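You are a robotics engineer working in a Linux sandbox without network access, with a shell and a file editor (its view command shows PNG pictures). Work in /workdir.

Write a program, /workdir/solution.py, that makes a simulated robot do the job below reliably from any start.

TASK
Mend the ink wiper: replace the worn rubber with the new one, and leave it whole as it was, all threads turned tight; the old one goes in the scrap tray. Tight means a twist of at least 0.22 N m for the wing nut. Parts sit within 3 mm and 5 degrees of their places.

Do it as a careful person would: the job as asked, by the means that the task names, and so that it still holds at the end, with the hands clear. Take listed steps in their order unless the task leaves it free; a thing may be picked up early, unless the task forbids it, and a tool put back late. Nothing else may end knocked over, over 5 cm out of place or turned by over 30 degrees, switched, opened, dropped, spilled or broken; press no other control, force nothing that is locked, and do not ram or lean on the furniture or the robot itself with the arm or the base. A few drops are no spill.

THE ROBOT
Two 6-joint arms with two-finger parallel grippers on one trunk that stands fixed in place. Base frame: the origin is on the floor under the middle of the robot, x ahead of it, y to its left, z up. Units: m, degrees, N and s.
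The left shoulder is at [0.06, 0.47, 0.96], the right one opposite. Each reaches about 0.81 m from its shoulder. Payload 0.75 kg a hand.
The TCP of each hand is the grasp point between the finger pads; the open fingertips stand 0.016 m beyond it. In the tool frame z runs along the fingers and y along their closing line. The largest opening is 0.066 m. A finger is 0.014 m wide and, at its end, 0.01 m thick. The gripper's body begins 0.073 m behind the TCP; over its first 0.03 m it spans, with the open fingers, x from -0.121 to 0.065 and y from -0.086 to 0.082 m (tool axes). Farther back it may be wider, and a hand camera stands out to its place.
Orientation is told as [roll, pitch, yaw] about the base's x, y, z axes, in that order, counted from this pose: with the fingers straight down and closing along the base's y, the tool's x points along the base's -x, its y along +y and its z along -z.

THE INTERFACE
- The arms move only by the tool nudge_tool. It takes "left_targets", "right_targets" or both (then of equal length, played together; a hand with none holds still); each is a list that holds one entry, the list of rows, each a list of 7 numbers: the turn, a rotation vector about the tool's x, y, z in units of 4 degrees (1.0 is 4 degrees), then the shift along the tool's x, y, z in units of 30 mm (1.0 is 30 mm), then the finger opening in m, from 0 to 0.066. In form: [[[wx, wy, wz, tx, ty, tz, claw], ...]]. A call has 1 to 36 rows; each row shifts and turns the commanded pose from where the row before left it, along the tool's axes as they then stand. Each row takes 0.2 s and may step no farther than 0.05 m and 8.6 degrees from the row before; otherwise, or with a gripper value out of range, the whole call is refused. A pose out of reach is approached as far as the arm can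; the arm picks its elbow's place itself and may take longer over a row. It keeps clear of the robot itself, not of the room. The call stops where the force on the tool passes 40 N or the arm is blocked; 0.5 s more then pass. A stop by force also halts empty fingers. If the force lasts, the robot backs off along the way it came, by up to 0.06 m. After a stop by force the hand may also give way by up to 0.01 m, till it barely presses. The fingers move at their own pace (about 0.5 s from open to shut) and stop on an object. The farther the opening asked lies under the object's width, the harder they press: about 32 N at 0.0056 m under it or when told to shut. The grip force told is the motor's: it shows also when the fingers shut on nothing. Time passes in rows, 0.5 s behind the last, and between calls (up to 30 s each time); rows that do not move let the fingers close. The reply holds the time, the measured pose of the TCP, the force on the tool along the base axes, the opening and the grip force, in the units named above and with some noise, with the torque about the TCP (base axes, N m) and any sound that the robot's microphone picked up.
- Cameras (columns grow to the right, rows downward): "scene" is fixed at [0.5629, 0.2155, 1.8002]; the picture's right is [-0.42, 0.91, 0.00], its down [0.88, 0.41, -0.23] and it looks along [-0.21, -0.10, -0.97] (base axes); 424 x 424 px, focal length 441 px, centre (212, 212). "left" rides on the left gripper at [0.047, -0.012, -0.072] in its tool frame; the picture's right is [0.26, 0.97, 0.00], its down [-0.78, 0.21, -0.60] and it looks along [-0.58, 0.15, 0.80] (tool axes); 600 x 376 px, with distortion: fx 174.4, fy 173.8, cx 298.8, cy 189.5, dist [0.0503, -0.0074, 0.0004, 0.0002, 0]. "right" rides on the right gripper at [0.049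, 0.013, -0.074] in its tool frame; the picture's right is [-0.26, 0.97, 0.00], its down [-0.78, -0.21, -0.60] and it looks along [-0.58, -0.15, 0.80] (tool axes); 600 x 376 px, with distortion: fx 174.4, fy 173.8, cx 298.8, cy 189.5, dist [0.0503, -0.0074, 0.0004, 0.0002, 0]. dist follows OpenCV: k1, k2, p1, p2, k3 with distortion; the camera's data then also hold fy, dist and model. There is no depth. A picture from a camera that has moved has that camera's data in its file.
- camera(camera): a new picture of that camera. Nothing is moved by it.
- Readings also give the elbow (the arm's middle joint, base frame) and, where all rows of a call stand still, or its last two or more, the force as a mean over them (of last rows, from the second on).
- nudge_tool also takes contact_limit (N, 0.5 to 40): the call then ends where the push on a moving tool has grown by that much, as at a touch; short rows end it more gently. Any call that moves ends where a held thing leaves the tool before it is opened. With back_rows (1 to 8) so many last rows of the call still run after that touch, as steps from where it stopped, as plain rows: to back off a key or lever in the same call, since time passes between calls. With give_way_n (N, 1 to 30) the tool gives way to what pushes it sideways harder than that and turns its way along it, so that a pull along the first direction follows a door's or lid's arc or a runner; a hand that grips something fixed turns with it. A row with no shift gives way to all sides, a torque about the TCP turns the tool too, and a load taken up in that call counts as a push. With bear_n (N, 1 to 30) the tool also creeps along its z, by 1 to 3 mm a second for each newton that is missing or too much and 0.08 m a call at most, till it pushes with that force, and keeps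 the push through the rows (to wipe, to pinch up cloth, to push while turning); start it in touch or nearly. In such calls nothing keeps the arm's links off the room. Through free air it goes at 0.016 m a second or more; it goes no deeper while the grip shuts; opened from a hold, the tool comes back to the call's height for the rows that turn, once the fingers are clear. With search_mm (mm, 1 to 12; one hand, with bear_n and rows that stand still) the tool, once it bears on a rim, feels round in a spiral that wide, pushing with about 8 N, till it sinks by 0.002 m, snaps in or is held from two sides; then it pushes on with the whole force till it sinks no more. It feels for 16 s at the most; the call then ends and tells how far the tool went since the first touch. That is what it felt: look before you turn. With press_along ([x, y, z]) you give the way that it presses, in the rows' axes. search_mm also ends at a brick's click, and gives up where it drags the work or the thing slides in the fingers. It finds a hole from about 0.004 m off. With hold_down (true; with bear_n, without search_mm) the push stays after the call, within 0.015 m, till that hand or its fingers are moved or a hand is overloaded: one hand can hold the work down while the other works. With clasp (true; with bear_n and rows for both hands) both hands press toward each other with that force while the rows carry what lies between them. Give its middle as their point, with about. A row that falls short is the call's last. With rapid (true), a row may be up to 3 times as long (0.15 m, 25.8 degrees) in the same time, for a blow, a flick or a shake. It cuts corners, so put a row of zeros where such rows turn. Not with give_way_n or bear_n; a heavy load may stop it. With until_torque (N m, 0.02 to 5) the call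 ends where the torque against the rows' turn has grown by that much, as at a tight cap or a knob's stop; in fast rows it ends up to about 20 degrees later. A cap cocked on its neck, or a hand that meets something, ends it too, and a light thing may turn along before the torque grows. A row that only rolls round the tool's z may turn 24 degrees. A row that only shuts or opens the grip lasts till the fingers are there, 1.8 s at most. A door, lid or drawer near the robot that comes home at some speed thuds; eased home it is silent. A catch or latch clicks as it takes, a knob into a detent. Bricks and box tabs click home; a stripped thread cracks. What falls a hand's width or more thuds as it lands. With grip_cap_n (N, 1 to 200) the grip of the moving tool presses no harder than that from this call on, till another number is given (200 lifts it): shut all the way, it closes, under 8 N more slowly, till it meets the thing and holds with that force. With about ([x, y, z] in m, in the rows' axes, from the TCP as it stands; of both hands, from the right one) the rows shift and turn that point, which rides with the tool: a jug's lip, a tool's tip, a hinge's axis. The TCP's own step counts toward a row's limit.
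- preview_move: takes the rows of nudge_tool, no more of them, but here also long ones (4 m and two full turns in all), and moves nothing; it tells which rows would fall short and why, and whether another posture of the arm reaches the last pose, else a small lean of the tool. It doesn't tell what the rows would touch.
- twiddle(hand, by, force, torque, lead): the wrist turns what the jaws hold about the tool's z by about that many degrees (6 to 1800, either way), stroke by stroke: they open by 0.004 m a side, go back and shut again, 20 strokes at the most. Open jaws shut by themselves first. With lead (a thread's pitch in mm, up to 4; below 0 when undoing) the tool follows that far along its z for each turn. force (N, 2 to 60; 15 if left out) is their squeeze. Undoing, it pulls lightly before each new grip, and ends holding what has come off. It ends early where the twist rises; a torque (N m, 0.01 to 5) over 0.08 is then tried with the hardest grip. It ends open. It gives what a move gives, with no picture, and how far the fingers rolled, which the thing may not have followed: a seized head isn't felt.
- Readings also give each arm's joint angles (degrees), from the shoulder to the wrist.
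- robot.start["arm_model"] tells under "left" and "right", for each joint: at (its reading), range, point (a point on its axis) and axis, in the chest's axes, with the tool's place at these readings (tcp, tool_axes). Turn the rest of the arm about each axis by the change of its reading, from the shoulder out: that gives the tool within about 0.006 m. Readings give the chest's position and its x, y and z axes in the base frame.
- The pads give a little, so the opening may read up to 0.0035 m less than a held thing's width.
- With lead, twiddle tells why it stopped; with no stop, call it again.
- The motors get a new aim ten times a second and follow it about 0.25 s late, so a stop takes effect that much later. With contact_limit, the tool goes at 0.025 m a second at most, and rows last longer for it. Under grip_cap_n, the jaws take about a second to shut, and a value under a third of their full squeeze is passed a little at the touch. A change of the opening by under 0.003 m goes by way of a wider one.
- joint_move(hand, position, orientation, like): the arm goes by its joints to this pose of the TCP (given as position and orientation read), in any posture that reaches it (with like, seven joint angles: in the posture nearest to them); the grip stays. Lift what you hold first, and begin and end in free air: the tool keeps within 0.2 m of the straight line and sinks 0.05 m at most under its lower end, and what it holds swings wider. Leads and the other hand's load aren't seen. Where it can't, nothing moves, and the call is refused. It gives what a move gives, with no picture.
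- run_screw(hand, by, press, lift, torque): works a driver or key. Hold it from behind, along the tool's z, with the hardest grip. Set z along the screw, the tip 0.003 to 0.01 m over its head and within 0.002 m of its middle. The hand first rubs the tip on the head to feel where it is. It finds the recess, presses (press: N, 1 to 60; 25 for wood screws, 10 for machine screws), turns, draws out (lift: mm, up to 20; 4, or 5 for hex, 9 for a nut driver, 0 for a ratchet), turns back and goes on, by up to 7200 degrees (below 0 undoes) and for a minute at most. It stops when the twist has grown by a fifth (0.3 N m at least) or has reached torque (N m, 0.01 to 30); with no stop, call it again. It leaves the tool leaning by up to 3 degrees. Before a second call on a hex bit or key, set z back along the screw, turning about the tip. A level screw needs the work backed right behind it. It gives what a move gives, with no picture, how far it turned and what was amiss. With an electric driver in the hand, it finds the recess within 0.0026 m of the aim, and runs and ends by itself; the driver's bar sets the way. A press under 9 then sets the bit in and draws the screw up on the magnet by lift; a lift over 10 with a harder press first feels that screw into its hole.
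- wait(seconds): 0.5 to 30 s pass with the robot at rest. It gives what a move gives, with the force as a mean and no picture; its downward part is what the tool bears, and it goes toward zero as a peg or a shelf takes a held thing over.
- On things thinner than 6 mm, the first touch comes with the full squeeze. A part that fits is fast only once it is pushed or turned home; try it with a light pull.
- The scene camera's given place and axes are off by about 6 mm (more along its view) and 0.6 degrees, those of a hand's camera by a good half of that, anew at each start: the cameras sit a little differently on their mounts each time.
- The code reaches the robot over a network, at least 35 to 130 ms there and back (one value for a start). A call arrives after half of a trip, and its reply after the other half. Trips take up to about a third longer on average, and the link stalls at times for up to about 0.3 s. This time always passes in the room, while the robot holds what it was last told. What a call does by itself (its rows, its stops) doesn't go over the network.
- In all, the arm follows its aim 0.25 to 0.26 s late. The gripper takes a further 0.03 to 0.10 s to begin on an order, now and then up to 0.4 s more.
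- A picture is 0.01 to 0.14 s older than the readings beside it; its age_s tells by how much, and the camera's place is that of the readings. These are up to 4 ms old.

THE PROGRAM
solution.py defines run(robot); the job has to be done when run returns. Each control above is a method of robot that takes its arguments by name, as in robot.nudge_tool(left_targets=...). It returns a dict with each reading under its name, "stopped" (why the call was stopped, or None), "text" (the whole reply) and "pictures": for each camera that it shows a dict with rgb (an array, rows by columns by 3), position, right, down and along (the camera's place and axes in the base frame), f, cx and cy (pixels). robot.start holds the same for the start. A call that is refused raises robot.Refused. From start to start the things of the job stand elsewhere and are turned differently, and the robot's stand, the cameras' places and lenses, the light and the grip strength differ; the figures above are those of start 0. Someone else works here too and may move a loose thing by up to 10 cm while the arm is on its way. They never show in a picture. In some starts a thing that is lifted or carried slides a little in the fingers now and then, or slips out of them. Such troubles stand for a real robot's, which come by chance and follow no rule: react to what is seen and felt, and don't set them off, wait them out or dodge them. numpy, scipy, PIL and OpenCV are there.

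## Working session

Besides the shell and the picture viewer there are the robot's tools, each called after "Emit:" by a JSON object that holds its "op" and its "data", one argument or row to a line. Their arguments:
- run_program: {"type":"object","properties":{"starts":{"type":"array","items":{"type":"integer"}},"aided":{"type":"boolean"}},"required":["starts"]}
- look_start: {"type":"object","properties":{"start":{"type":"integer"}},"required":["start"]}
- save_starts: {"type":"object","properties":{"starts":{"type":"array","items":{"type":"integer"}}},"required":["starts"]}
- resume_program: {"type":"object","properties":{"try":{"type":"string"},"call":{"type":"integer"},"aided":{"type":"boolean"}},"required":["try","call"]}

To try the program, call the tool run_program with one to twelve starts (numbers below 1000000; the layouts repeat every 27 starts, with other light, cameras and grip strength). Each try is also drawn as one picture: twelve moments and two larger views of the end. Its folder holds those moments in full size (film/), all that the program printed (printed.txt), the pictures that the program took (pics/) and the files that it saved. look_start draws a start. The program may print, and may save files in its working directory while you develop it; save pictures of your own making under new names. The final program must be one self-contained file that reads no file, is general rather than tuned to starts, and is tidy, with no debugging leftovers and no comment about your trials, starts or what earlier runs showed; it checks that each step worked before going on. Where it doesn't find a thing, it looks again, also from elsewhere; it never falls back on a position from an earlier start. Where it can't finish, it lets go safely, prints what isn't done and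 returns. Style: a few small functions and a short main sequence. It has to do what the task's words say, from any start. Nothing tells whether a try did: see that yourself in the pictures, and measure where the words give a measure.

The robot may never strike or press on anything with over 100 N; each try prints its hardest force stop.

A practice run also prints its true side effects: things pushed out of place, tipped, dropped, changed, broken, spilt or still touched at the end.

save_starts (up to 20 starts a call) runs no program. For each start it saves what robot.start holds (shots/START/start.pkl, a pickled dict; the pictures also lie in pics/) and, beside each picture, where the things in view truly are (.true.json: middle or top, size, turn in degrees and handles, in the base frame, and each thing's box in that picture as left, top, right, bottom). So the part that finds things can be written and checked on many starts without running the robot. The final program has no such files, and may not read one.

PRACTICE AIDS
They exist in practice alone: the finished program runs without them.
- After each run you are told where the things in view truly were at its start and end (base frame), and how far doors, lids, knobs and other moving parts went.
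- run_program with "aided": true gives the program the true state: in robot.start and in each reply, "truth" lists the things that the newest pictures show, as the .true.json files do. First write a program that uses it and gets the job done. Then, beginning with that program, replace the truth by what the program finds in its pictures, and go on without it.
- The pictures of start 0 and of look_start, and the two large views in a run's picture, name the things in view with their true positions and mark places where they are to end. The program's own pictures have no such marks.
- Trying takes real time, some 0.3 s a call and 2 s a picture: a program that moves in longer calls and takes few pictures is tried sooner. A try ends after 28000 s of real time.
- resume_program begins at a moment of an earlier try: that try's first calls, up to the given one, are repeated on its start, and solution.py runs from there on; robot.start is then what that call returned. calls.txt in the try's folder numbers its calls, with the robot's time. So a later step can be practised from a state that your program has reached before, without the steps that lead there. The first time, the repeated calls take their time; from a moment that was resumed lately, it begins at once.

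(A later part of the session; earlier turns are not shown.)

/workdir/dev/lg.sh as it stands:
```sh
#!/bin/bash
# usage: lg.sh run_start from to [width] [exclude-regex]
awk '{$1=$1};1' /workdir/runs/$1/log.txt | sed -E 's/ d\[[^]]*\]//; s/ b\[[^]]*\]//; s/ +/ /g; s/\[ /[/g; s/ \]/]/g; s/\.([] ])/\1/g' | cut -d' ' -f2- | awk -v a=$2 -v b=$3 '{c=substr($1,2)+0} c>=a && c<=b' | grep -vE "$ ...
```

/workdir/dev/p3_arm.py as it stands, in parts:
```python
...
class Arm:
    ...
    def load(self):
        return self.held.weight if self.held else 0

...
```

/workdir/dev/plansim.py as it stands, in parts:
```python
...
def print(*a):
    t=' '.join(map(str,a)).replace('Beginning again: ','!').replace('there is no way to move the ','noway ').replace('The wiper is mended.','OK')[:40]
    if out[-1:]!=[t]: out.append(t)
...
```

```bash
cd /workdir/runs; for r in 030_start*; do echo == $r; grep -E "true_up ->|perch|relate|TROUBLE|END|closed|release lead.*w 0.00" $r/log.txt | awk '{$1=$1};1' | sed -E 's/ +/ /g; s/\[ /[/g; s/ \]/]/g' | cut -d' ' -f2- | grep -vE "relate -> False" | cut -c1-150; done | head -120
```

```text
== 030_start57
c26 true_up -> [-3.3 -7.5 -3.4 3.1 -3.6 -4.] [-3.2 -5.9 -2.6 -2.7 -3.4 0.5] board [391.5 321.9 -84.] spares[405. 332. 759.]y-85.0t0 edge 0.299
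c445 closed w25.3 [-8.9 -0.1 14.5]
c507 closed w48.9 [10.3 -11.4 15.4]
c570 closed w49.1 [-6.9 -11.4 12.9]
c615 relate -> True [0. -0.5 12.5 1. 1.4 0.1] true [0.3 -0.9 14. 0.]t0
c640 closed w25.1 [-6.9 0.2 15.9]
c710 relate -> True [0.7 -0.5 17.8 -2.2 0. -0.] true [1.2 -0.3 22. 0.]t0
c744 closed w32.3 [0.1 -0.4 24.4]
c769 perch -> True hold [0.8 -1.2 26. 132.7 121.5 0.]
c823 closed w32.5 [0.4 -0. 20.8]
c853 perch -> True hold [-0.9 -0.6 20.9 -122.7 131.1 -0.3]
c1047 closed w3.0 [-0.9 0.3 24.]
c1055 release lead 3.03 T 0.37 F [-1.6, -1.8, 19.4] w 0.0034
c1087 closed w32.4 [0.2 -0.2 21.8]
c1113 perch -> True hold [0.2 -0.1 25.6 -131. 123.2 -0.1]
c1284 closed w2.7 [0.4 -0.4 23.2]
c1300 release lead 3.03 T 0.49 F [4.1, 6.4, 18.6] w 0.0034
c1330END real 1191
== 030_start75
c26 true_up -> [20.3 9.4 0.1 -0.8 0.4 2.4] [19.3 20.3 -1.4 1.3 -4.2 1.2] board [448.5 210.7 -81.] spares[435. 205. 759.]y-83.0t0 edge 0.352
c55 closed w25.2 [10.3 -0.4 35.6]
c469 closed w25.3 [6. 0.6 15.3]
c525 closed w49.1 [6.7 -11. 15.3]
c594 closed w48.8 [-9.9 -11.2 15.]
c660 relate -> True [-0.4 0.6 9.7 4.2 -1. -0.2] true [0.4 0.2 14. 0.]t0
c694 closed w25.2 [8.6 1.7 17.1]
c738 relate -> True [-1. 0.4 18.2 0.7 -0.1 -0.1] true [-0.4 0.8 22. 0.]t0
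c759 closed w32.6 [1.1 0.3 21.4]
c785 perch -> True hold [1. -0.6 20.2 133.7 120.1 0.6]
c830 closed w32.5 [-0. -0. 21.3]
c860 perch -> True hold [-0.2 0.6 20.6 125.9 -128.6 0.1]
c1024 closed w2.7 [-0.1 -0.2 23.9]
c1037 release lead 2.94 T 0.44 F [-0.6, -0.7, 20.9] w 0.0034
c1054 TROUBLE the wing nut is not where it was
c1095 closed w32.2 [0. -0.1 24.2]
c1131 perch -> True hold [0.7 -1. 26.6 -129.7 124.5 0.2]
c1175 closed w32.7 [-0.1 -0.1 21.3]
c1202 perch -> True hold [-0.4 -0. 20.8 128.9 125. 1.1]
c1397 closed w2.7 [-1.4 0.3 23.7]
c1416 release lead 2.56 T 0.44 F [-1.1, 0.5, 18.3] w 0.0034
c1450 closed w25.2 [9.6 0.1 35.8]
c1484END real 1366
== 030_start78
c26 true_up -> [-4.6 10.5 2.4 -3.2 -0.9 -0.2] [-5.5 22.5 1.1 1.7 -0.2 -1.9] board [373.1 329.8 76.] spares[387. 308. 759.]y-105.0t0 edge 0.269
c43 closed w25.3 [-10.3 -0.2 35.5]
c453 closed w25.3 [-7.3 0.5 15.5]
c509 closed w49.0 [6.8 -10.9 15.]
c569 closed w49.3 [-6.7 -11.3 14.4]
c614 relate -> True [0.5 0.4 10.3 1.2 -0.6 -0.] true [1.2 0.1 14. 0.]t0
c639 closed w25.7 [-8.3 0.7 18.8]
c692 relate -> True [0.7 -0.9 19.4 -1.7 0.5 0.4] true [0.4 0.7 22. 0.]t0
c715 closed w32.7 [0.1 0. 21.8]
c742 perch -> True hold [0.2 -0.8 21.5 -127.4 -126.2 -0.7]
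c911 closed w3.1 [0.5 -0.3 25.3]
c924 release lead 3.03 T 0.49 F [1.9, -1.6, 21.9] w 0.0031
c950 closed w32.5 [-0.2 -0.3 22.5]
c974 perch -> True hold [0.1 1. 19.8 -124.7 129.3 -1.3]
c1145 closed w2.8 [0.3 0.4 24.9]
c1154 release lead 2.67 T 0.42 F [2.8, 2.1, 20.8] w 0.0037
c1195 closed w25.1 [-5.9 0.5 34.8]
c1232END real 1133
== 030_start79
c26 true_up -> [-4.8 -12.2 -0.5 2.9 0.7 -1.8] [-4.9 -13.7 0.1 -0.3 -1.3 -1.7] board [433.1 392.6 72.] spares[433. 402. 759.]y-97.0t0 edge 0.323
c48 closed w25.0 [-9.7 0.1 35.3]
c456 closed w25.3 [-6.5 -0.2 15.5]
c513 closed w49.3 [13.6 -11.1 16.]
c579 closed w49.1 [6.4 -10.6 14.6]
c621 relate -> True [1.3 -0. 10.9 -2. 0.9 0.4] true [0.6 0.7 14. 0.]t0
c647 closed w25.5 [-7.2 0.9 19.6]
c690 relate -> True [0.7 -0.3 19.5 -1.5 0.5 0.2] true [-0.5 0.2 22. 0.]t0
c711 closed w32.7 [0.7 0.4 21.7]
c739 perch -> True hold [0.1 -0.2 20.7 127.7 126.7 -0.1]
c911 closed w3.1 [-0.1 0.3 25.]
c924 release lead 2.74 T 0.36 F [4.3, -4.2, 17.2] w 0.0032
c957 closed w32.6 [-0. -0.3 23.]
c982 perch -> True hold [0.1 -0.6 21.8 -127.3 -127.2 -0.2]
c1150 closed w3.1 [-0.8 0.4 25.5]
c1161 release lead 2.61 T 0.41 F [1.8, -3.7, 19.5] w 0.0035
c1203 closed w25.3 [-6.5 0.4 34.9]
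c1248 closed w25.3 [-9.9 0.2 35.2]
c1283END real 1163
```

```bash
cd /workdir/dev; ./lg.sh 030_start57 725 800 170 | head -50; ./lg.sh 030_start75 745 800 170 | head -40
```

```text
c729 creep 46.0>20.1 of 22.0 [1.2 0.5 0] tilt0.3
c736 creep 19.2>22.2 of 22.0 [-0.1 -0.5 -0] tilt0.1
c744 closed w32.3 [0.1 -0.4 24.4]
c749 creep 24.4>35.9 of 34.4 [0.2 -0.6 -0] tilt0.3
c750 regard [-1.2 1.4 0 -0 0 3.4] s0.78 n720 k1 rel [-160.4 204.5 13.1 0.4 0.4 167.9] true [-159.5 202.6 22 164]t5 [317.5 69.3 9 124]t0
c750 leg left g0.0 [363.1 71 782.5 70.9] True
c750 start_nut left
c753 locate wiper [0.9 1 -0.2 -0.1 -0.8 0.7] s0.87 n231 k2
c753 regard [0.4 0.2 -0 0 -0 -1.1] s0.74 n688 k1 rel [-54.7 -0.4 69.7 -0.8 0.4 -134.6] true [-56.5 -0.3 77 -137]t7 [317.5 69.3 9 124]t0
c755 locate wiper [0 0.9 -0.3 -0 -0 0.1] s0.86 n222 k2
c755 regard [-0.4 -0.3 -0 -0 0 3.4] s0.75 n696 k1 rel [-53.6 -0.2 54.1 0.5 0.1 -129.3] true [-55.5 -0.5 61 -135]t8 [317.5 69.3 9 124]t0
c758 locate wiper [0.2 0.2 -0.3 0 -0 0.2] s0.91 n241 k2
c758 regard [0 0.1 0 0 -0 -1.1] s0.76 n706 k1 rel [-53.1 0.5 45.8 0.7 0 -133.8] true [-54.3 0.2 53 -138]t8 [317.5 69.3 9 124]t0
c768 creep 68.9>59.0 of 48.8 TOUCH [0.1 -0.4 0] tilt0.3
c769 locate wiper [-1 0 0.3 -0 0 0.5] s0.90 n226 k2
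c769 regard [0.4 -0.7 -0 -0 0 0.6] s0.85 n742 k1 rel [-55 0.6 32.7 -0.2 -0.3 -132.5] true [-55.9 0.4 43 -138]t7 [319.4 64.5 9 123]t0
c769 perch -> True hold [0.8 -1.2 26 132.7 121.5 0]
c771 wind -> False roll -159 z 31.3 w32.2 T0.02 F[-2.2, 1.4, 7.5]
c776 creep 58.5>67.5 of 66.5 [0 -0.5 -0] tilt0.3
c777 locate wiper [-3.4 -0.7 -0.4 0.1 0.6 -0.5] s0.77 n278 k2
c777 comes_off -> True [-55.6 0.1 40.4 0 0.3 -40.6] true [-53.8 0.9 52 -46]t7 [322.8 65.6 9 123]t0
c780 creep 67.5>76.0 of 75.5 [-0.1 -0.5 -0.2] tilt0.1
c780 leg left g0.0 [523.8 225 750 0] False
c780 lay left
c790 creep 43.1>24.7 of 13.1 TOUCH [-0.4 0.5 -0] tilt0.3
c790 release lead 0.46 T 0.02 F [-2.0, 0.1, 10.5] w 0.0322
c798 creep 24.9>42.9 of 40.9 [0.9 0.2 -0.2] tilt0.6
c799 examine wing nut0
c745 locate wing nut0 [1 -0.8 0 0 0 -0.6] s0.78 n322 k1 [379.8 345.9 750 -5.4] wing[361 336 759]y-6.0t0 wing[360 -205 759]y0.0t0
c747 locate wing nut0 [0.9 -0.4 0 0 0 1.1] s0.79 n539 k1 [380.7 345.5 750 -4.3] wing[361 336 759]y-6.0t0 wing[360 -205 759]y0.0t0
c755 creep 42.5>21.4 of 22.0 [1.2 -0.3 -0.1] tilt0.1
c759 closed w32.6 [1.1 0.3 21.4]
c762 creep 21.4>33.0 of 31.4 [-1.4 0 0.1] tilt0.5
c763 regard [-0.2 -1.2 0 0 -0 2.3] s0.85 n808 k1 rel [-372.9 -23.2 11.5 0.3 -0.8 86.9] true [-372.9 -22.7 22 83]t2 [168 -35.2 9 89]t0
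c763 leg left g0.0 [413.2 27 782.4 75.8] True
c763 start_nut left
c766 locate wiper [-2.2 -0.9 0.5 -0.8 0.3 0] s0.88 n353 k2
c766 regard [0 0 0 0 0 0] s0.40 n383 k1 rel [-53.8 -0.6 66.5 0.7 0.9 -160.8] true [-52.4 -1.3 76 -164]t8 [168 -35.2 9 89]t0
c768 locate wiper [-0.2 -0.1 0.6 -0 -0 0.1] s0.86 n326 k2
c768 regard [-0.8 2 0 0 -0 0.6] s0.47 n460 k1 rel [-52.4 -0.9 50.3 0.1 0.1 -160.3] true [-52.4 -0.3 60 -164]t8 [168 -35.2 9 89]t0
c776 creep 71.7>58.5 of 58.5 [-0.8 0.4 -0] tilt0.2
c777 locate wiper [0.2 0 0.8 -0.2 0 0] s0.90 n316 k2
c777 regard [-0.1 -0.5 0 0 -0 4.3] s0.65 n628 k1 rel [-54.9 1.2 36.2 -0.2 0.5 -156.5] true [-55.4 1.7 46 -165]t8 [168 -35.2 9 89]t0
c784 creep 59.0>53.2 of 47.5 TOUCH [-0.2 -0.1 0.1] tilt0.5
c785 locate wiper [0.2 -0.4 -0.1 -0.2 0.1 0.1] s0.90 n339 k2
c785 regard [0.2 0.3 0 0 0 -1.1] s0.67 n666 k1 rel [-55.3 0.2 33 0 0.5 -162.2] true [-55.4 -0.3 43 -169]t7 [168 -36.2 9 89]t0
c785 perch -> True hold [1 -0.6 20.2 133.7 120.1 0.6]
c787 wind -> False roll -159 z 31.4 w32.4 T0.05 F[3.0, -2.3, 10.2]
c792 creep 53.8>63.2 of 61.8 [-0.1 0.4 0] tilt0.4
c793 locate wiper [-1 0.1 0 -0.2 0.3 -0.5] s0.88 n367 k2
c793 comes_off -> True [-54.7 -0.1 41 -0.3 0.3 -25.1] true [-53.4 0.7 53 -33]t8 [169 -35.2 9 89]t0
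c795 creep 63.2>72.8 of 71.2 [-1.3 1 -0] tilt0.6
c795 leg left g0.0 [412.3 225 758 0] False
c795 lay left
```

```bash
cd /workdir/dev; mkdir -p old/v30; cp p*.py z_*.py old/v30/; rm -rf ../runs/028_start3[2368]/film ../runs/029_*/film
```

```text
(no output)
```

Emit:
{"op": "run_program", "data": {
  "starts": [81,83,86,87,88,89,90,92,93,96,99,107],
  "aided": true
}}

```text
start 81: the program ran to its end; ended at 1441 s after 1259 calls; force stops 0; side effects: none; picture: runs/031_start81/film.png
truly, at the start (base frame, m): wiper handle middle [0.492, 0.048, 0.767], turned -92.0 degrees; new rubber middle [0.415, 0.43, 0.771], turned -156.0 degrees; clamp bar middle [0.469, 0.049, 0.772], turned -92.0 degrees; wing nut middle [0.471, 0.104, 0.785], turned -92.0 degrees; wing nut middle [0.467, -0.005, 0.785], turned -92.0 degrees; worn rubber middle [0.457, 0.05, 0.764], turned -92.0 degrees; tray top [0.466, -0.15, 0.754], turned -83.0 degrees; spares board middle [0.417, 0.368, 0.759], turned -93.0 degrees; scrap tray middle [0.466, -0.15, 0.765], turned -83.0 degrees
truly, at the end (base frame, m): wiper handle middle [0.491, 0.048, 0.767], turned -93.0 degrees; new rubber middle [0.456, 0.05, 0.764], turned -93.0 degrees; clamp bar middle [0.468, 0.049, 0.772], turned -93.0 degrees; wing nut middle [0.471, 0.104, 0.785], turned 82.0 degrees; wing nut middle [0.464, -0.005, 0.785], turned 80.0 degrees; worn rubber middle [0.464, -0.151, 0.758], turned -173.0 degrees; tray top [0.466, -0.15, 0.754], turned -83.0 degrees; cardboard sheet middle [0.425, -0.49, 0.752], turned -90.0 degrees; masking tape wad middle [0.482, -0.465, 0.758], turned -115.0 degrees; spares board middle [0.417, 0.368, 0.759], turned -93.0 degrees; bottle cap middle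 [0.604, -0.503, 0.89], turned -162.0 degrees; rubber band middle [0.536, -0.513, 0.752], turned -90.0 degrees; masking tape wad middle [0.544, -0.529, 0.759], turned -138.0 degrees; cardboard disc middle [0.533, -0.46, 0.751], turned -90.0 degrees; ink bottle middle [0.604, -0.503, 0.822], turned -162.0 degrees; rubber band middle [0.509, -0.331, 0.751], turned -90.0 degrees
The wiper is mended.

start 83: the program ran to its end; ended at 1610 s after 1358 calls; force stops 0; side effects: none; picture: runs/031_start83/film.png
truly, at the start (base frame, m): wiper handle middle [0.485, 0.015, 0.767], turned -114.0 degrees; new rubber middle [0.527, 0.165, 0.761], turned 179.0 degrees; clamp bar middle [0.463, 0.024, 0.772], turned -114.0 degrees; wing nut middle [0.486, 0.074, 0.785], turned -114.0 degrees; wing nut middle [0.441, -0.026, 0.785], turned -114.0 degrees; worn rubber middle [0.453, 0.029, 0.764], turned -114.0 degrees; tray top [0.481, -0.182, 0.754], turned -81.0 degrees; spares board middle [0.432, 0.28, 0.759], turned -89.0 degrees; scrap tray middle [0.481, -0.182, 0.765], turned -81.0 degrees; rubber band middle [0.509, -0.381, 0.751], turned -90.0 degrees; cord offcut middle [0.561, -0.382, 0.752]
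truly, at the end (base frame, m): wiper handle middle [0.489, 0.013, 0.767], turned -114.0 degrees; new rubber middle [0.457, 0.027, 0.764], turned -114.0 degrees; clamp bar middle [0.467, 0.022, 0.772], turned -114.0 degrees; wing nut middle [0.49, 0.073, 0.785], turned 64.0 degrees; wing nut middle [0.445, -0.028, 0.785], turned 70.0 degrees; worn rubber middle [0.478, -0.184, 0.758], turned -171.0 degrees; tray top [0.481, -0.182, 0.754], turned -81.0 degrees; cardboard sheet middle [0.425, -0.54, 0.752], turned -90.0 degrees; masking tape wad middle [0.482, -0.515, 0.758], turned -115.0 degrees; bottle cap middle [0.604, -0.553, 0.89], turned -162.0 degrees; cardboard disc middle [0.533, -0.51, 0.751], turned -90.0 degrees; rubber band middle [0.536, -0.563, 0.752], turned -90.0 degrees; masking tape wad middle [0.544, -0.579, 0.759], turned -138.0 degrees; rubber band middle [0.509, -0.381, 0.751], turned -90.0 degrees; spares board middle [0.432, 0.28, 0.759], turned -89.0 degrees; ink bottle middle [0.604, -0.553, 0.822], turned -162.0 degrees
The wiper is mended.

start 86: the program ran to its end; ended at 1736 s after 1468 calls; force stops 0; side effects: none; picture: runs/031_start86/film.png
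truly, at the start (base frame, m): wiper handle middle [0.568, 0.133, 0.767], turned -88.0 degrees; new rubber middle [0.444, 0.167, 0.754], turned 103.0 degrees; clamp bar middle [0.545, 0.132, 0.772], turned -88.0 degrees; wing nut middle [0.543, 0.187, 0.785], turned -88.0 degrees; wing nut middle [0.547, 0.078, 0.785], turned -88.0 degrees; worn rubber middle [0.533, 0.132, 0.764], turned -88.0 degrees; tray top [0.515, -0.12, 0.754], turned -95.0 degrees; scrap tray middle [0.515, -0.12, 0.765], turned -95.0 degrees; spares board middle [0.487, 0.402, 0.759], turned -93.0 degrees; rubber band middle [0.559, -0.281, 0.751], turned -90.0 degrees; cord offcut middle [0.611, -0.282, 0.752]; rubber band middle [0.588, -0.349, 0.751], turned -90.0 degrees; jar lid middle [0.664, -0.326, 0.813], turned -90.0 degrees
truly, at the end (base frame, m): wiper handle middle [0.566, 0.13, 0.767], turned -85.0 degrees; new rubber middle [0.531, 0.127, 0.764], turned -85.0 degrees; clamp bar middle [0.542, 0.128, 0.772], turned -86.0 degrees; wing nut middle [0.538, 0.182, 0.785], turned 142.0 degrees; wing nut middle [0.547, 0.073, 0.785], turned -166.0 degrees; worn rubber middle [0.518, -0.118, 0.758], turned 175.0 degrees; tray top [0.515, -0.12, 0.754], turned -95.0 degrees; cardboard sheet middle [0.475, -0.44, 0.752], turned -90.0 degrees; spares board middle [0.481, 0.407, 0.759], turned -94.0 degrees; masking tape wad middle [0.594, -0.479, 0.759], turned -138.0 degrees
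The wiper is mended.

start 87: the program ran to its end; ended at 1479 s after 1281 calls; force stops 0; side effects: none; picture: runs/031_start87/film.png
truly, at the start (base frame, m): wiper handle middle [0.454, 0.028, 0.767], turned -86.0 degrees; new rubber middle [0.458, 0.262, 0.762], turned 143.0 degrees; clamp bar middle [0.431, 0.027, 0.772], turned -86.0 degrees; wing nut middle [0.427, 0.082, 0.785], turned -86.0 degrees; wing nut middle [0.434, -0.028, 0.785], turned -86.0 degrees; worn rubber middle [0.419, 0.026, 0.764], turned -86.0 degrees; tray top [0.41, -0.228, 0.754], turned -113.0 degrees; scrap tray middle [0.41, -0.228, 0.765], turned -113.0 degrees; spares board middle [0.378, 0.281, 0.759], turned -73.0 degrees; rubber band middle [0.459, -0.381, 0.751], turned -90.0 degrees; cord offcut middle [0.511, -0.382, 0.752]; jar lid middle [0.564, -0.426, 0.813], turned -90.0 degrees; rubber band middle [0.489, -0.45, 0.755], turned -90.0 degrees; rubber band middle [0.482, -0.451, 0.752], turned -90.0 degrees; rubber band middle [0.48, -0.455, 0.754], turned -90.0 degrees; rubber band middle [0.488, -0.449, 0.751], turned -90.0 degrees
truly, at the end (base frame, m): wiper handle middle [0.454, 0.03, 0.767], turned -82.0 degrees; new rubber middle [0.42, 0.024, 0.764], turned -82.0 degrees; clamp bar middle [0.431, 0.026, 0.772], turned -81.0 degrees; wing nut middle [0.423, 0.081, 0.785], turned 120.0 degrees; wing nut middle [0.439, -0.028, 0.785], turned 92.0 degrees; worn rubber middle [0.408, -0.232, 0.758], turned -23.0 degrees; tray top [0.41, -0.228, 0.754], turned -113.0 degrees; cardboard sheet middle [0.375, -0.54, 0.752], turned -90.0 degrees; masking tape wad middle [0.432, -0.515, 0.758], turned -115.0 degrees; bottle cap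 middle [0.554, -0.553, 0.89], turned -162.0 degrees; cardboard disc middle [0.483, -0.51, 0.751], turned -90.0 degrees; rubber band middle [0.48, -0.455, 0.754], turned -90.0 degrees; rubber band middle [0.482, -0.451, 0.752], turned -90.0 degrees; rubber band middle [0.486, -0.563, 0.752], turned -90.0 degrees; rubber band middle [0.489, -0.45, 0.755], turned -90.0 degrees; rubber band middle [0.488, -0.449, 0.751], turned -90.0 degrees
The wiper is mended.

start 88: the program ran to its end; ended at 461 s after 411 calls; force stops 0; side effects: none; picture: runs/031_start88/film.png
truly, at the start (base frame, m): wiper handle middle [0.503, 0.075, 0.767], turned -103.0 degrees; new rubber middle [0.51, 0.34, 0.77], turned 22.0 degrees; clamp bar middle [0.48, 0.08, 0.772], turned -103.0 degrees; wing nut middle [0.492, 0.134, 0.785], turned -103.0 degrees; wing nut middle [0.467, 0.027, 0.785], turned -103.0 degrees; worn rubber middle [0.468, 0.083, 0.764], turned -103.0 degrees; tray top [0.59, -0.094, 0.754], turned -89.0 degrees; spares board middle [0.549, 0.382, 0.759], turned -107.0 degrees; scrap tray middle [0.59, -0.094, 0.765], turned -89.0 degrees
truly, at the end (base frame, m): wiper handle middle [0.489, 0.144, 0.767], turned -104.0 degrees; new rubber middle [0.51, 0.34, 0.77], turned 22.0 degrees; clamp bar middle [0.466, 0.15, 0.772], turned -104.0 degrees; wing nut middle [0.468, 0.266, 0.759], turned -7.0 degrees; wing nut middle [0.453, 0.096, 0.791], turned 60.0 degrees; worn rubber middle [0.455, 0.153, 0.764], turned -104.0 degrees; tray top [0.59, -0.094, 0.754], turned -89.0 degrees; scrap tray middle [0.59, -0.094, 0.765], turned -89.0 degrees; spares board middle [0.549, 0.382, 0.759], turned -107.0 degrees; cardboard sheet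 middle [0.525, -0.44, 0.752], turned -90.0 degrees; rubber band middle [0.609, -0.281, 0.751], turned -90.0 degrees; masking tape wad middle [0.582, -0.415, 0.758], turned -115.0 degrees; cord offcut middle [0.661, -0.282, 0.752]; foam offcut middle [0.785, 0.394, 0.752]
Beginning again: row 1 steps farther than a row can; nothing moved
Beginning again: row 1 steps farther than a row can; nothing moved
Beginning again: row 1 steps farther than a row can; nothing moved
Beginning again: row 1 steps farther than a row can; nothing moved
Beginning again: row 1 steps farther than a row can; nothing moved
Beginning again: row 1 steps farther than a row can; nothing moved
Beginning again: row 1 steps farther than a row can; nothing moved
Beginning again: row 1 steps farther than a row can; nothing moved
Beginning again: row 1 steps farther than a row can; nothing moved
Beginning again: row 1 steps farther than a row can; nothing moved
Stopped: the work on the wing nut keeps failing. Not done: put_by wing nut, put_by clamp bar, remove worn rubber, fit new rubber, fit clamp bar, fasten wing nut, fasten wing nut, throw_out worn rubber
While withdrawing: row 1 steps farther than a row can; nothing moved
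While withdrawing: row 1 steps farther than a row can; nothing moved
While withdrawing: row 1 steps farther than a row can; nothing moved

start 89: the program ran to its end; ended at 1415 s after 1252 calls; force stops 0; side effects: none; picture: runs/031_start89/film.png
truly, at the start (base frame, m): wiper handle middle [0.434, -0.041, 0.767], turned -48.0 degrees; new rubber middle [0.369, 0.295, 0.772], turned 89.0 degrees; clamp bar middle [0.417, -0.057, 0.772], turned -48.0 degrees; wing nut middle [0.38, -0.016, 0.785], turned -48.0 degrees; wing nut middle [0.454, -0.098, 0.785], turned -48.0 degrees; worn rubber middle [0.408, -0.065, 0.764], turned -48.0 degrees; tray top [0.338, -0.272, 0.754], turned -93.0 degrees; scrap tray middle [0.338, -0.272, 0.765], turned -93.0 degrees; rubber band middle [0.408, -0.431, 0.751], turned -90.0 degrees; cord offcut middle [0.461, -0.432, 0.752]; pigment jar middle [0.514, -0.476, 0.784], turned -90.0 degrees; rubber band middle [0.439, -0.5, 0.755], turned -90.0 degrees; rubber band middle [0.438, -0.499, 0.751], turned -90.0 degrees; rubber band middle [0.432, -0.501, 0.752], turned -90.0 degrees; rubber band middle [0.43, -0.505, 0.754], turned -90.0 degrees; spares board middle [0.342, 0.217, 0.759], turned -85.0 degrees
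truly, at the end (base frame, m): wiper handle middle [0.429, -0.043, 0.767], turned -44.0 degrees; new rubber middle [0.405, -0.068, 0.764], turned -44.0 degrees; clamp bar middle [0.413, -0.06, 0.772], turned -44.0 degrees; wing nut middle [0.373, -0.022, 0.785], turned -85.0 degrees; wing nut middle [0.452, -0.098, 0.785], turned -101.0 degrees; worn rubber middle [0.339, -0.274, 0.758], turned -4.0 degrees; tray top [0.338, -0.272, 0.754], turned -93.0 degrees; cardboard sheet middle [0.325, -0.59, 0.752], turned -90.0 degrees; bottle cap middle [0.504, -0.603, 0.89], turned -162.0 degrees; masking tape wad middle [0.382, -0.565, 0.758], turned -115.0 degrees; rubber band middle [0.408, -0.431, 0.751], turned -90.0 degrees; rubber band middle [0.43, -0.505, 0.754], turned -90.0 degrees; rubber band middle [0.432, -0.501, 0.752], turned -90.0 degrees; rubber band middle [0.439, -0.5, 0.755], turned -90.0 degrees; rubber band middle [0.438, -0.499, 0.751], turned -90.0 degrees; cardboard disc middle [0.433, -0.56, 0.751], turned -90.0 degrees
The wiper is mended.

start 90: the program ran to its end; ended at 1890 s after 1616 calls; force stops 0; side effects: none; picture: runs/031_start90/film.png
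truly, at the start (base frame, m): wiper handle middle [0.522, 0.055, 0.767], turned -130.0 degrees; new rubber middle [0.591, 0.28, 0.768], turned 166.0 degrees; clamp bar middle [0.503, 0.07, 0.772], turned -130.0 degrees; wing nut middle [0.539, 0.113, 0.785], turned -130.0 degrees; wing nut middle [0.468, 0.028, 0.785], turned -130.0 degrees; worn rubber middle [0.495, 0.077, 0.764], turned -130.0 degrees; tray top [0.578, -0.169, 0.754], turned -104.0 degrees; spares board middle [0.551, 0.331, 0.759], turned -87.0 degrees; scrap tray middle [0.578, -0.169, 0.765], turned -104.0 degrees; cloth scrap middle [0.676, 0.508, 0.751]
truly, at the end (base frame, m): wiper handle middle [0.52, 0.055, 0.767], turned -131.0 degrees; new rubber middle [0.493, 0.077, 0.764], turned -131.0 degrees; clamp bar middle [0.502, 0.07, 0.772], turned -131.0 degrees; wing nut middle [0.538, 0.112, 0.785], turned 42.0 degrees; wing nut middle [0.466, 0.028, 0.785], turned -163.0 degrees; worn rubber middle [0.582, -0.173, 0.758], turned 165.0 degrees; tray top [0.578, -0.169, 0.754], turned -104.0 degrees; cardboard sheet middle [0.525, -0.49, 0.752], turned -90.0 degrees; masking tape wad middle [0.582, -0.465, 0.758], turned -115.0 degrees; spares board middle [0.551, 0.331, 0.759], turned -87.0 degrees
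Beginning again: the wing nut is not where it was
The wiper is mended.

start 92: the program ran to its end; ended at 1828 s after 1626 calls; force stops 0; side effects: none; picture: runs/031_start92/film.png
truly, at the start (base frame, m): wiper handle middle [0.521, 0.087, 0.767], turned -110.0 degrees; new rubber middle [0.478, 0.326, 0.762], turned -179.0 degrees; clamp bar middle [0.499, 0.095, 0.772], turned -110.0 degrees; wing nut middle [0.517, 0.146, 0.785], turned -110.0 degrees; wing nut middle [0.48, 0.043, 0.785], turned -110.0 degrees; worn rubber middle [0.488, 0.099, 0.764], turned -110.0 degrees; tray top [0.522, -0.165, 0.754], turned -77.0 degrees; scrap tray middle [0.522, -0.165, 0.765], turned -77.0 degrees; spares board middle [0.486, 0.349, 0.759], turned -104.0 degrees; rubber band middle [0.558, -0.331, 0.751], turned -90.0 degrees; cord offcut middle [0.611, -0.332, 0.752]
truly, at the end (base frame, m): wiper handle middle [0.524, 0.085, 0.767], turned -107.0 degrees; new rubber middle [0.491, 0.096, 0.764], turned -107.0 degrees; clamp bar middle [0.502, 0.092, 0.772], turned -107.0 degrees; wing nut middle [0.517, 0.145, 0.785], turned 63.0 degrees; wing nut middle [0.486, 0.039, 0.785], turned 69.0 degrees; worn rubber middle [0.522, -0.163, 0.758], turned -166.0 degrees; tray top [0.522, -0.165, 0.754], turned -77.0 degrees; cardboard sheet middle [0.475, -0.49, 0.752], turned -90.0 degrees; masking tape wad middle [0.532, -0.465, 0.758], turned -115.0 degrees; spares board middle [0.486, 0.35, 0.759], turned -104.0 degrees; bottle cap middle [0.654, -0.503, 0.89], turned -162.0 degrees; rubber band middle [0.586, -0.513, 0.752], turned -90.0 degrees; masking tape wad middle [0.594, -0.529, 0.759], turned -138.0 degrees; cardboard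 disc middle [0.583, -0.46, 0.751], turned -90.0 degrees; rubber band middle [0.58, -0.405, 0.754], turned -90.0 degrees; rubber band middle [0.582, -0.401, 0.752], turned -90.0 degrees
Beginning again: the left arm was stopped: stopped in row 1 (left hand): the held thing left the tool; the commanded pose is now the measured one
The wiper is mended.

start 93: the program ran to its end; ended at 1421 s after 1226 calls; force stops 0; side effects: none; picture: runs/031_start93/film.png
truly, at the start (base frame, m): wiper handle middle [0.435, -0.047, 0.767], turned -43.0 degrees; new rubber middle [0.288, 0.116, 0.764], turned 91.0 degrees; clamp bar middle [0.42, -0.064, 0.772], turned -43.0 degrees; wing nut middle [0.379, -0.027, 0.785], turned -43.0 degrees; wing nut middle [0.46, -0.102, 0.785], turned -43.0 degrees; worn rubber middle [0.412, -0.073, 0.764], turned -43.0 degrees; tray top [0.416, -0.328, 0.754], turned -81.0 degrees; spares board middle [0.369, 0.217, 0.759], turned -93.0 degrees; scrap tray middle [0.416, -0.328, 0.765], turned -81.0 degrees
truly, at the end (base frame, m): wiper handle middle [0.432, -0.048, 0.767], turned -47.0 degrees; new rubber middle [0.407, -0.073, 0.764], turned -47.0 degrees; clamp bar middle [0.415, -0.064, 0.772], turned -46.0 degrees; wing nut middle [0.377, -0.024, 0.785], turned -98.0 degrees; wing nut middle [0.453, -0.104, 0.785], turned -123.0 degrees; worn rubber middle [0.416, -0.327, 0.758], turned 9.0 degrees; tray top [0.416, -0.328, 0.754], turned -81.0 degrees; cardboard sheet middle [0.375, -0.64, 0.752], turned -90.0 degrees; masking tape wad middle [0.432, -0.615, 0.758], turned -115.0 degrees; rubber band middle [0.458, -0.481, 0.751], turned -90.0 degrees; bottle cap middle [0.554, -0.653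, 0.89], turned -162.0 degrees; rubber band middle [0.48, -0.555, 0.754], turned -90.0 degrees; rubber band middle [0.482, -0.551, 0.752], turned -90.0 degrees; rubber band middle [0.489, -0.55, 0.755], turned -90.0 degrees; rubber band middle [0.488, -0.549, 0.751], turned -90.0 degrees; cardboard disc middle [0.483, -0.61, 0.751], turned -90.0 degrees
Beginning again: the right arm was stopped: stopped in row 5 (right hand): the held thing left the tool; the commanded pose is now the measured one
The wiper is mended.

start 96: the program ran to its end; ended at 1711 s after 1342 calls; force stops 0; side effects: none; picture: runs/031_start96/film.png
truly, at the start (base frame, m): wiper handle middle [0.476, -0.076, 0.767], turned -106.0 degrees; new rubber middle [0.411, 0.22, 0.768], turned -121.0 degrees; clamp bar middle [0.454, -0.07, 0.772], turned -106.0 degrees; wing nut middle [0.469, -0.017, 0.785], turned -106.0 degrees; wing nut middle [0.439, -0.123, 0.785], turned -106.0 degrees; worn rubber middle [0.443, -0.067, 0.764], turned -106.0 degrees; tray top [0.43, -0.28, 0.754], turned -107.0 degrees; spares board middle [0.365, 0.225, 0.759], turned -94.0 degrees; scrap tray middle [0.43, -0.28, 0.765], turned -107.0 degrees; rubber band middle [0.458, -0.431, 0.751], turned -90.0 degrees; cord offcut middle [0.511, -0.432, 0.752]; foam offcut middle [0.635, 0.244, 0.752]; flowered cloth middle [0.643, 0.311, 0.753]
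truly, at the end (base frame, m): wiper handle middle [0.475, -0.082, 0.767], turned -107.0 degrees; new rubber middle [0.441, -0.071, 0.764], turned -107.0 degrees; clamp bar middle [0.452, -0.075, 0.772], turned -108.0 degrees; wing nut middle [0.469, -0.023, 0.785], turned 69.0 degrees; wing nut middle [0.436, -0.128, 0.785], turned 83.0 degrees; worn rubber middle [0.427, -0.28, 0.758], turned 163.0 degrees; tray top [0.43, -0.28, 0.754], turned -107.0 degrees; cardboard sheet middle [0.375, -0.59, 0.752], turned -90.0 degrees; masking tape wad middle [0.432, -0.565, 0.758], turned -115.0 degrees; bottle cap middle [0.554, -0.603, 0.89], turned -162.0 degrees; rubber band middle [0.458, -0.431, 0.751], turned -90.0 degrees; rubber band middle [0.482, -0.501, 0.752], turned -90.0 degrees; cardboard disc middle [0.483, -0.56, 0.751], turned -90.0 degrees; rubber band middle [0.488, -0.499, 0.751], turned -90.0 degrees; rubber band middle [0.486, -0.613, 0.752], turned -90.0 degrees; masking tape wad middle [0.494, -0.629, 0.759], turned -138.0 degrees
Beginning again: the clamp bar does not get to its place
The wiper is mended.

start 99: the program ran to its end; ended at 1484 s after 1255 calls; force stops 0; side effects: none; picture: runs/031_start99/film.png
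truly, at the start (base frame, m): wiper handle middle [0.426, -0.118, 0.767], turned -103.0 degrees; new rubber middle [0.372, 0.15, 0.769], turned -117.0 degrees; clamp bar middle [0.403, -0.113, 0.772], turned -103.0 degrees; wing nut middle [0.415, -0.059, 0.785], turned -103.0 degrees; wing nut middle [0.391, -0.166, 0.785], turned -103.0 degrees; worn rubber middle [0.392, -0.11, 0.764], turned -103.0 degrees; tray top [0.399, -0.327, 0.754], turned -73.0 degrees; spares board middle [0.404, 0.185, 0.759], turned -96.0 degrees; scrap tray middle [0.399, -0.327, 0.765], turned -73.0 degrees; rubber band middle [0.458, -0.481, 0.751], turned -90.0 degrees; cord offcut middle [0.511, -0.482, 0.752]; foam offcut middle [0.635, 0.194, 0.752]; jar lid middle [0.564, -0.526, 0.813], turned -90.0 degrees; pigment jar middle [0.564, -0.526, 0.784], turned -90.0 degrees; flowered cloth middle [0.643, 0.261, 0.753]; rubber band middle [0.489, -0.55, 0.755], turned -90.0 degrees
truly, at the end (base frame, m): wiper handle middle [0.428, -0.124, 0.767], turned -106.0 degrees; new rubber middle [0.393, -0.114, 0.764], turned -106.0 degrees; clamp bar middle [0.405, -0.118, 0.772], turned -106.0 degrees; wing nut middle [0.421, -0.065, 0.785], turned 69.0 degrees; wing nut middle [0.39, -0.17, 0.785], turned 65.0 degrees; worn rubber middle [0.395, -0.328, 0.758], turned -163.0 degrees; tray top [0.399, -0.327, 0.754], turned -73.0 degrees; cardboard sheet middle [0.375, -0.64, 0.752], turned -90.0 degrees; masking tape wad middle [0.432, -0.615, 0.758], turned -115.0 degrees; rubber band middle [0.458, -0.481, 0.751], turned -90.0 degrees; rubber band middle [0.48, -0.555, 0.754], turned -90.0 degrees; bottle cap middle [0.554, -0.653, 0.89], turned -162.0 degrees; rubber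 band middle [0.482, -0.551, 0.752], turned -90.0 degrees; rubber band middle [0.489, -0.55, 0.755], turned -90.0 degrees; rubber band middle [0.488, -0.549, 0.751], turned -90.0 degrees; scrap tray middle [0.399, -0.327, 0.765], turned -73.0 degrees
Beginning again: the new rubber does not get to its place
The wiper is mended.

start 107: the program ran to its end; ended at 1558 s after 1364 calls; force stops 1, the hardest at 40 N; side effects: none; picture: runs/031_start107/film.png
truly, at the start (base frame, m): wiper handle middle [0.505, -0.136, 0.767], turned -120.0 degrees; new rubber middle [0.402, 0.089, 0.772], turned -105.0 degrees; clamp bar middle [0.485, -0.125, 0.772], turned -120.0 degrees; wing nut middle [0.512, -0.077, 0.785], turned -120.0 degrees; wing nut middle [0.457, -0.172, 0.785], turned -120.0 degrees; worn rubber middle [0.475, -0.119, 0.764], turned -120.0 degrees; tray top [0.429, -0.32, 0.754], turned -97.0 degrees; spares board middle [0.37, 0.161, 0.759], turned -85.0 degrees; scrap tray middle [0.429, -0.32, 0.765], turned -97.0 degrees; rubber band middle [0.458, -0.481, 0.751], turned -90.0 degrees; cord offcut middle [0.511, -0.482, 0.752]; jar lid middle [0.564, -0.526, 0.813], turned -90.0 degrees; foam offcut middle [0.635, 0.194, 0.752]; rubber band middle [0.489, -0.55, 0.755], turned -90.0 degrees; rubber band middle [0.48, -0.555, 0.754], turned -90.0 degrees; rubber band middle [0.482, -0.551, 0.752], turned -90.0 degrees
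truly, at the end (base frame, m): wiper handle middle [0.503, -0.13, 0.767], turned -119.0 degrees; new rubber middle [0.473, -0.112, 0.764], turned -119.0 degrees; clamp bar middle [0.483, -0.118, 0.772], turned -119.0 degrees; wing nut middle [0.509, -0.07, 0.785], turned 64.0 degrees; wing nut middle [0.456, -0.167, 0.785], turned 57.0 degrees; worn rubber middle [0.426, -0.32, 0.758], turned 173.0 degrees; tray top [0.429, -0.32, 0.754], turned -97.0 degrees; cardboard sheet middle [0.375, -0.64, 0.752], turned -90.0 degrees; masking tape wad middle [0.432, -0.615, 0.758], turned -115.0 degrees; rubber band middle [0.458, -0.481, 0.751], turned -90.0 degrees; bottle cap middle [0.554, -0.653, 0.89], turned -162.0 degrees; rubber band middle [0.48, -0.555, 0.754], turned -90.0 degrees; rubber band middle [0.482, -0.551, 0.752], turned -90.0 degrees; rubber band middle [0.489, -0.55, 0.755], turned -90.0 degrees; rubber band middle [0.488, -0.549, 0.751], turned -90.0 degrees; cardboard disc middle [0.483, -0.61, 0.751], turned -90.0 degrees
Beginning again: the right arm was stopped: stopped in row 1 (right hand): the force on the tool passed its limit at 40 N (the readings are from after the stop); the commanded pose is now the measured one
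Beginning again: the right arm was stopped: stopped in row 11 (right hand): the held thing left the tool; the commanded pose is now the measured one
Beginning again: the right arm was stopped: stopped in row 1 (right hand): the held thing left the tool; the commanded pose is now the measured one
The wiper is mended.
```

```bash
cd /workdir/dev; ./lg.sh 031_start88 385 420 190 | head -30; python - <<'E'
import pickle,numpy as np
np.set_printoptions(suppress=True,precision=1,linewidth=200)
S=pickle.load(open('/workdir/runs/031_start88/sends.pkl','rb'))
for s in S[-9:]: print(s['call'],s['by'],s['side'],np.degrees(s['command']),np.degrees(s['q']),s['F'],s['T'])
E
tail -8 ../runs/031_start88/calls.txt | cut -c1-260
```

```text
c390 creep 50.6>52.6 of 52.9 [5.8 -2.5 -165.4] tilt5.1
c399 closed w46.7 [-4.1 -1.5 20.6]
c399 free_hands
c400 free_hands
c401 free_hands
c402 free_hands
c403 free_hands
c404 free_hands
c405 free_hands
c406 free_hands
c407 free_hands
c408 free_hands
c409 free_hands
c411 END real 528
390 steer left [ -42.7   47.3   59.4   -0.3   73.5 -342.6] [ -43.2   50.1   59.8   -0.7   75.7 -175. ] [-0.3, 0.6, -2.0] [-0.16, -0.07, 0.05]
391 steer left [ -42.8   48.2   59.6   -0.7   73.6 -342.6] [ -43.2   50.1   59.9   -0.3   73.7 -175.2] [4.2, -3.2, 0.8] [0.17, 0.04, -0.02]
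392 steer left [ -42.6   48.1   59.6   -0.3   74.  -342.5] [ -43.2   50.2   59.8   -0.3   73.4 -175.2] [2.5, -3.4, 0.2] [0.12, 0.08, 0.03]
393 steer left [ -42.6   48.2   59.6   -0.3   74.4 -342.4] [ -43.2   50.2   59.7   -0.3   73.2 -175.1] [2.0, -1.9, 0.6] [0.12, 0.12, 0.02]
394 steer left [ -42.6   48.2   59.5   -0.3   74.4 -342.3] [ -43.2   50.2   59.8   -0.3   73.2 -175.1] [2.5, -1.9, 1.4] [0.1, 0.13, 0.01]
395 steer left [ -42.6   48.2   59.6   -0.3   74.3 -342.3] [ -43.2   50.2   59.8   -0.3   73.2 -175.1] [1.8, -2.4, 0.3] [0.07, 0.08, 0.0]
396 steer left [ -42.6   48.2   59.6   -0.3   74.3 -342.3] [ -43.2   50.2   59.8   -0.3   73.2 -175.1] [2.6, -1.2, 0.3] [0.1, 0.09, -0.01]
397 steer left [ -42.6   48.2   59.6   -0.3   74.3 -342.3] [ -43.2   50.2   59.9   -0.3   73.1 -175.1] [1.8, -1.5, 0.2] [0.06, 0.09, 0.0]
398 steer left [ -42.6   48.2   59.6   -0.3   74.2 -342.3] [ -43.2   50.2   59.9   -0.3   73.1 -175.1] [2.3, -1.0, 0.6] [0.06, 0.09, 0.02]
391 454.6 s nudge_tool
392 455.3 s nudge_tool
393 456.1 s nudge_tool
394 456.9 s nudge_tool
395 457.6 s nudge_tool
396 458.4 s nudge_tool
397 459.2 s nudge_tool
398 459.9 s nudge_tool
```

```bash
cd /workdir/dev; ./lg.sh 031_start88 335 391 190 | tail -22; python - <<'E'
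import pickle,numpy as np
np.set_printoptions(suppress=True,precision=1,linewidth=200)
S=pickle.load(open('/workdir/runs/031_start88/sends.pkl','rb'))
for s in S[-30:-14]: print(s['call'],s['by'],s['side'],np.degrees(s['command']),np.degrees(s['q']),s['F'],s['T'])
E
```

```text
c337 wind -> False roll 28 z 29.5 w32.1 T-0.05 F[1.7, -0.6, 7.1]
c341 locate wiper [-1.8 -0.8 0.1 0 0.1 -0.5] s0.68 n207 k2
c341 size_up -> [29 171.6] fit z 28.0 s0.74 true [-116.6 -26.8 9 96]t0 [54.6 0.4 39 170]t0
c346 wind -> False roll 24 z 29.5 w32.5 T-0.04 F[2.9, -1.3, 8.1]
c356 wind -> False roll 23 z 30.0 w32.0 T-0.07 F[1.7, -2.0, 10.5]
c361 creep 48.8>51.6 of 52.0 [-0 0 -0] tilt3.3
c365 wind -> False roll 23 z 30.5 w32.6 T-0.06 F[-3.7, 3.0, 8.8]
c369 locate wiper [-1.2 -0.7 -0.3 0.1 -0 -0.1] s0.74 n227 k2
c369 size_up -> [30.4 -12.9] fit z 29.4 s0.70 true [-114.8 -28.6 9 97]t0 [55.3 0.4 40 -15]t0
c375 wind -> False roll 20 z 30.9 w32.3 T-0.07 F[-0.8, -0.4, 3.3]
c379 locate wiper [-1.2 -2.3 -0 0.1 0.1 0] s0.80 n208 k2
c379 size_up -> [30.9 165] fit z 29.9 s0.66 true [-113.3 -26.1 9 97]t0 [55.3 0.4 41 164]t0
c384 creep 50.5>54.2 of 52.9 [4.9 -1.9 -165] tilt5.0
c390 creep 50.6>52.6 of 52.9 [5.8 -2.5 -165.4] tilt5.1
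366 press left [-42.9  48.8  59.4  -0.1  73.8  22.6] [-42.9  50.4  59.4  -0.1  73.8  22.7] [2.8, -2.3, 0.3] [-0.06, -0.08, 0.01]
367 grip left [-42.9  48.8  59.4  -0.1  73.8  22.6] [-42.9  50.4  59.4  -0.1  73.8  22.7] [3.0, -2.8, -1.0] [-0.08, -0.06, 0.0]
368 spin left [ -42.9   48.8   59.4   -0.1   73.8 -159.5] [ -42.9   50.4   59.4   -0.    74.  -159.2] [5.2, -4.8, -1.7] [0.08, 0.07, 0.0]
370 steer left [ -42.6   48.9   59.4   -0.    73.4 -160.3] [ -42.8   50.4   59.4   -0.1   73.8 -159.8] [4.3, -5.1, -1.0] [0.06, 0.14, 0.04]
371 steer left [ -42.5   48.8   59.4   -0.1   73.2 -160.3] [ -42.8   50.4   59.4   -0.    73.6 -159.9] [6.3, -4.7, -1.1] [0.04, 0.13, 0.0]
372 press left [ -42.8   48.9   59.4   -0.    73.6 -159.9] [ -42.8   50.4   59.4   -0.    73.6 -159.9] [3.1, -2.7, -1.3] [-0.06, -0.09, 0.0]
373 grip left [ -42.8   48.9   59.4   -0.    73.6 -159.9] [ -42.8   50.4   59.4   -0.    73.5 -159.9] [3.4, -3.0, 0.3] [0.04, -0.09, 0.03]
374 press left [ -42.8   49.8   60.    -0.    73.4 -159.9] [ -42.8   50.2   59.8   -0.1   73.3 -160. ] [-0.1, -0.8, 4.7] [-0.16, -0.17, -0.01]
375 spin left [-42.8  49.8  60.   -0.   73.4  20.1] [-42.9  50.3  59.7  -0.1  73.8  19.7] [-0.8, -0.4, 3.3] [-0.1, 0.06, -0.07]
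376 press left [-42.9  48.8  59.7  -0.1  73.8  19.7] [-42.8  50.3  59.7   0.1  73.9  19.7] [3.4, -3.1, 0.6] [-0.04, 0.19, -0.06]
377 grip left [-42.9  48.8  59.7  -0.1  73.8  19.7] [-42.8  50.3  59.7   0.1  73.9  19.7] [-2.4, 1.5, -0.6] [-0.08, -0.16, -0.02]
378 spin left [ -42.9   48.8   59.7   -0.1   73.8 -162.5] [ -42.8   50.3   59.8   -0.1   73.7 -162.2] [4.5, -3.8, -0.6] [0.01, 0.1, 0.02]
381 steer left [ -42.7   47.8   59.4   -0.1   74.3 -342.6] [ -43.1   50.2   59.9   -0.6   73.9 -175.2] [4.2, -4.5, -0.8] [0.03, 0.12, 0.0]
382 steer left [ -42.7   47.7   59.4   -0.1   74.4 -342.3] [ -43.2   50.2   59.8   -0.6   74.4 -175.1] [-3.3, 3.0, -1.7] [-0.06, -0.12, -0.01]
383 steer left [ -42.7   47.6   59.3   -0.1   73.8 -342.4] [ -43.2   50.2   59.8   -0.7   75.1 -175.1] [-1.1, 0.9, -2.6] [-0.06, -0.1, -0.03]
384 steer left [ -42.8   47.4   59.2   -0.1   73.6 -342.5] [ -43.2   50.3   59.2   -0.7   76.1 -175.5] [0.9, -1.5, -2.0] [-0.03, 0.04, 0.04]
```

```bash
cd /workdir/dev; grep -n "TROUBLE\|=====" ../runs/031_start96/log.txt | awk '{print $2,$3,$4,$5,$6,$7}' | tr '\n' ';'; echo; n=$(grep -n "does not get" ../runs/031_start96/log.txt | cut -d: -f1); sed -n "$((n-34)),$((n+10))p" ../runs/031_start96/log.txt | awk '{$1=$1};1' | sed -E 's/ +/ /g; s/\[ /[/g; s/ \]/]/g' | cut -d' ' -f2- | cut -c1-170
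```

```text
0 c0 ===== true_up wiper ;42 c26 ===== put_by wing nut0;335 c272 ===== put_by wing nut1;554 c445 ===== put_by clamp bar;618 c502 ===== remove worn rubber;686 c563 ===== fit new rubber;755 c624 ===== fit clamp bar;946 c763 ===== fasten wing nut0;c1038===== fasten wing nut1  ;c1273===== throw_out worn rubber  ;c1284===== examine wiper   ;sed: invalid option -- '3'
Usage: sed [OPTION]... {script-only-if-no-other-script} [input-file]...

  -n, --quiet, --silent
                 suppress automatic printing of pattern space
      --debug
                 annotate program execution
  -e script, --expression=script
                 add the script to the commands to be executed
  -f script-file, --file=script-file
                 add the contents of script-file to the commands to be executed
  --follow-symlinks
                 follow symlinks when processing in place
  -i[SUFFIX], --in-place[=SUFFIX]
                 edit files in place (makes backup if SUFFIX supplied)
  -l N, --line-length=N
                 specify the desired line-wrap length for the 'l' command
  --posix
                 disable all GNU extensions.
  -E, -r, --regexp-extended
                 use extended regular expressions in the script
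                 (for portability use POSIX -E).
  -s, --separate
                 consider files as separate rather than as a single,
                 continuous long stream.
      --sandbox
                 operate in sandbox mode (disable e/r/w commands).
  -u, --unbuffered
                 load minimal amounts of data from the input files and flush
                 the output buffers more often
  -z, --null-data
                 separate lines by NUL characters
      --help     display this help and exit
      --version  output version information and exit

If no -e, --expression, -f, or --file option is given, then the first
non-option argument is taken as the sed script to interpret.  All
remaining arguments are names of input files; if no input files are
specified, then the standard input is read.

GNU sed home page: <https://www.gnu.org/software/sed/>.
General help using GNU software: <https://www.gnu.org/gethelp/>.
```

```bash
cd /workdir/dev; n=$(grep -n "does not get" ../runs/031_start99/log.txt | cut -d: -f1); sed -n "$((n-24)),$((n+14))p" ../runs/031_start99/log.txt | awk '{$1=$1};1' | sed -E 's/ +/ /g; s/\[ /[/g; s/ \]/]/g' | cut -d' ' -f2- | cut -c1-170
```

```text
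sed: invalid option -- '2'
Usage: sed [OPTION]... {script-only-if-no-other-script} [input-file]...

  -n, --quiet, --silent
                 suppress automatic printing of pattern space
      --debug
                 annotate program execution
  -e script, --expression=script
                 add the script to the commands to be executed
  -f script-file, --file=script-file
                 add the contents of script-file to the commands to be executed
  --follow-symlinks
                 follow symlinks when processing in place
  -i[SUFFIX], --in-place[=SUFFIX]
                 edit files in place (makes backup if SUFFIX supplied)
  -l N, --line-length=N
                 specify the desired line-wrap length for the 'l' command
  --posix
                 disable all GNU extensions.
  -E, -r, --regexp-extended
                 use extended regular expressions in the script
                 (for portability use POSIX -E).
  -s, --separate
                 consider files as separate rather than as a single,
                 continuous long stream.
      --sandbox
                 operate in sandbox mode (disable e/r/w commands).
  -u, --unbuffered
                 load minimal amounts of data from the input files and flush
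                 the output buffers more often
  -z, --null-data
                 separate lines by NUL characters
      --help     display this help and exit
      --version  output version information and exit

If no -e, --expression, -f, or --file option is given, then the first
non-option argument is taken as the sed script to interpret.  All
remaining arguments are names of input files; if no input files are
specified, then the standard input is read.

GNU sed home page: <https://www.gnu.org/software/sed/>.
General help using GNU software: <https://www.gnu.org/gethelp/>.
```

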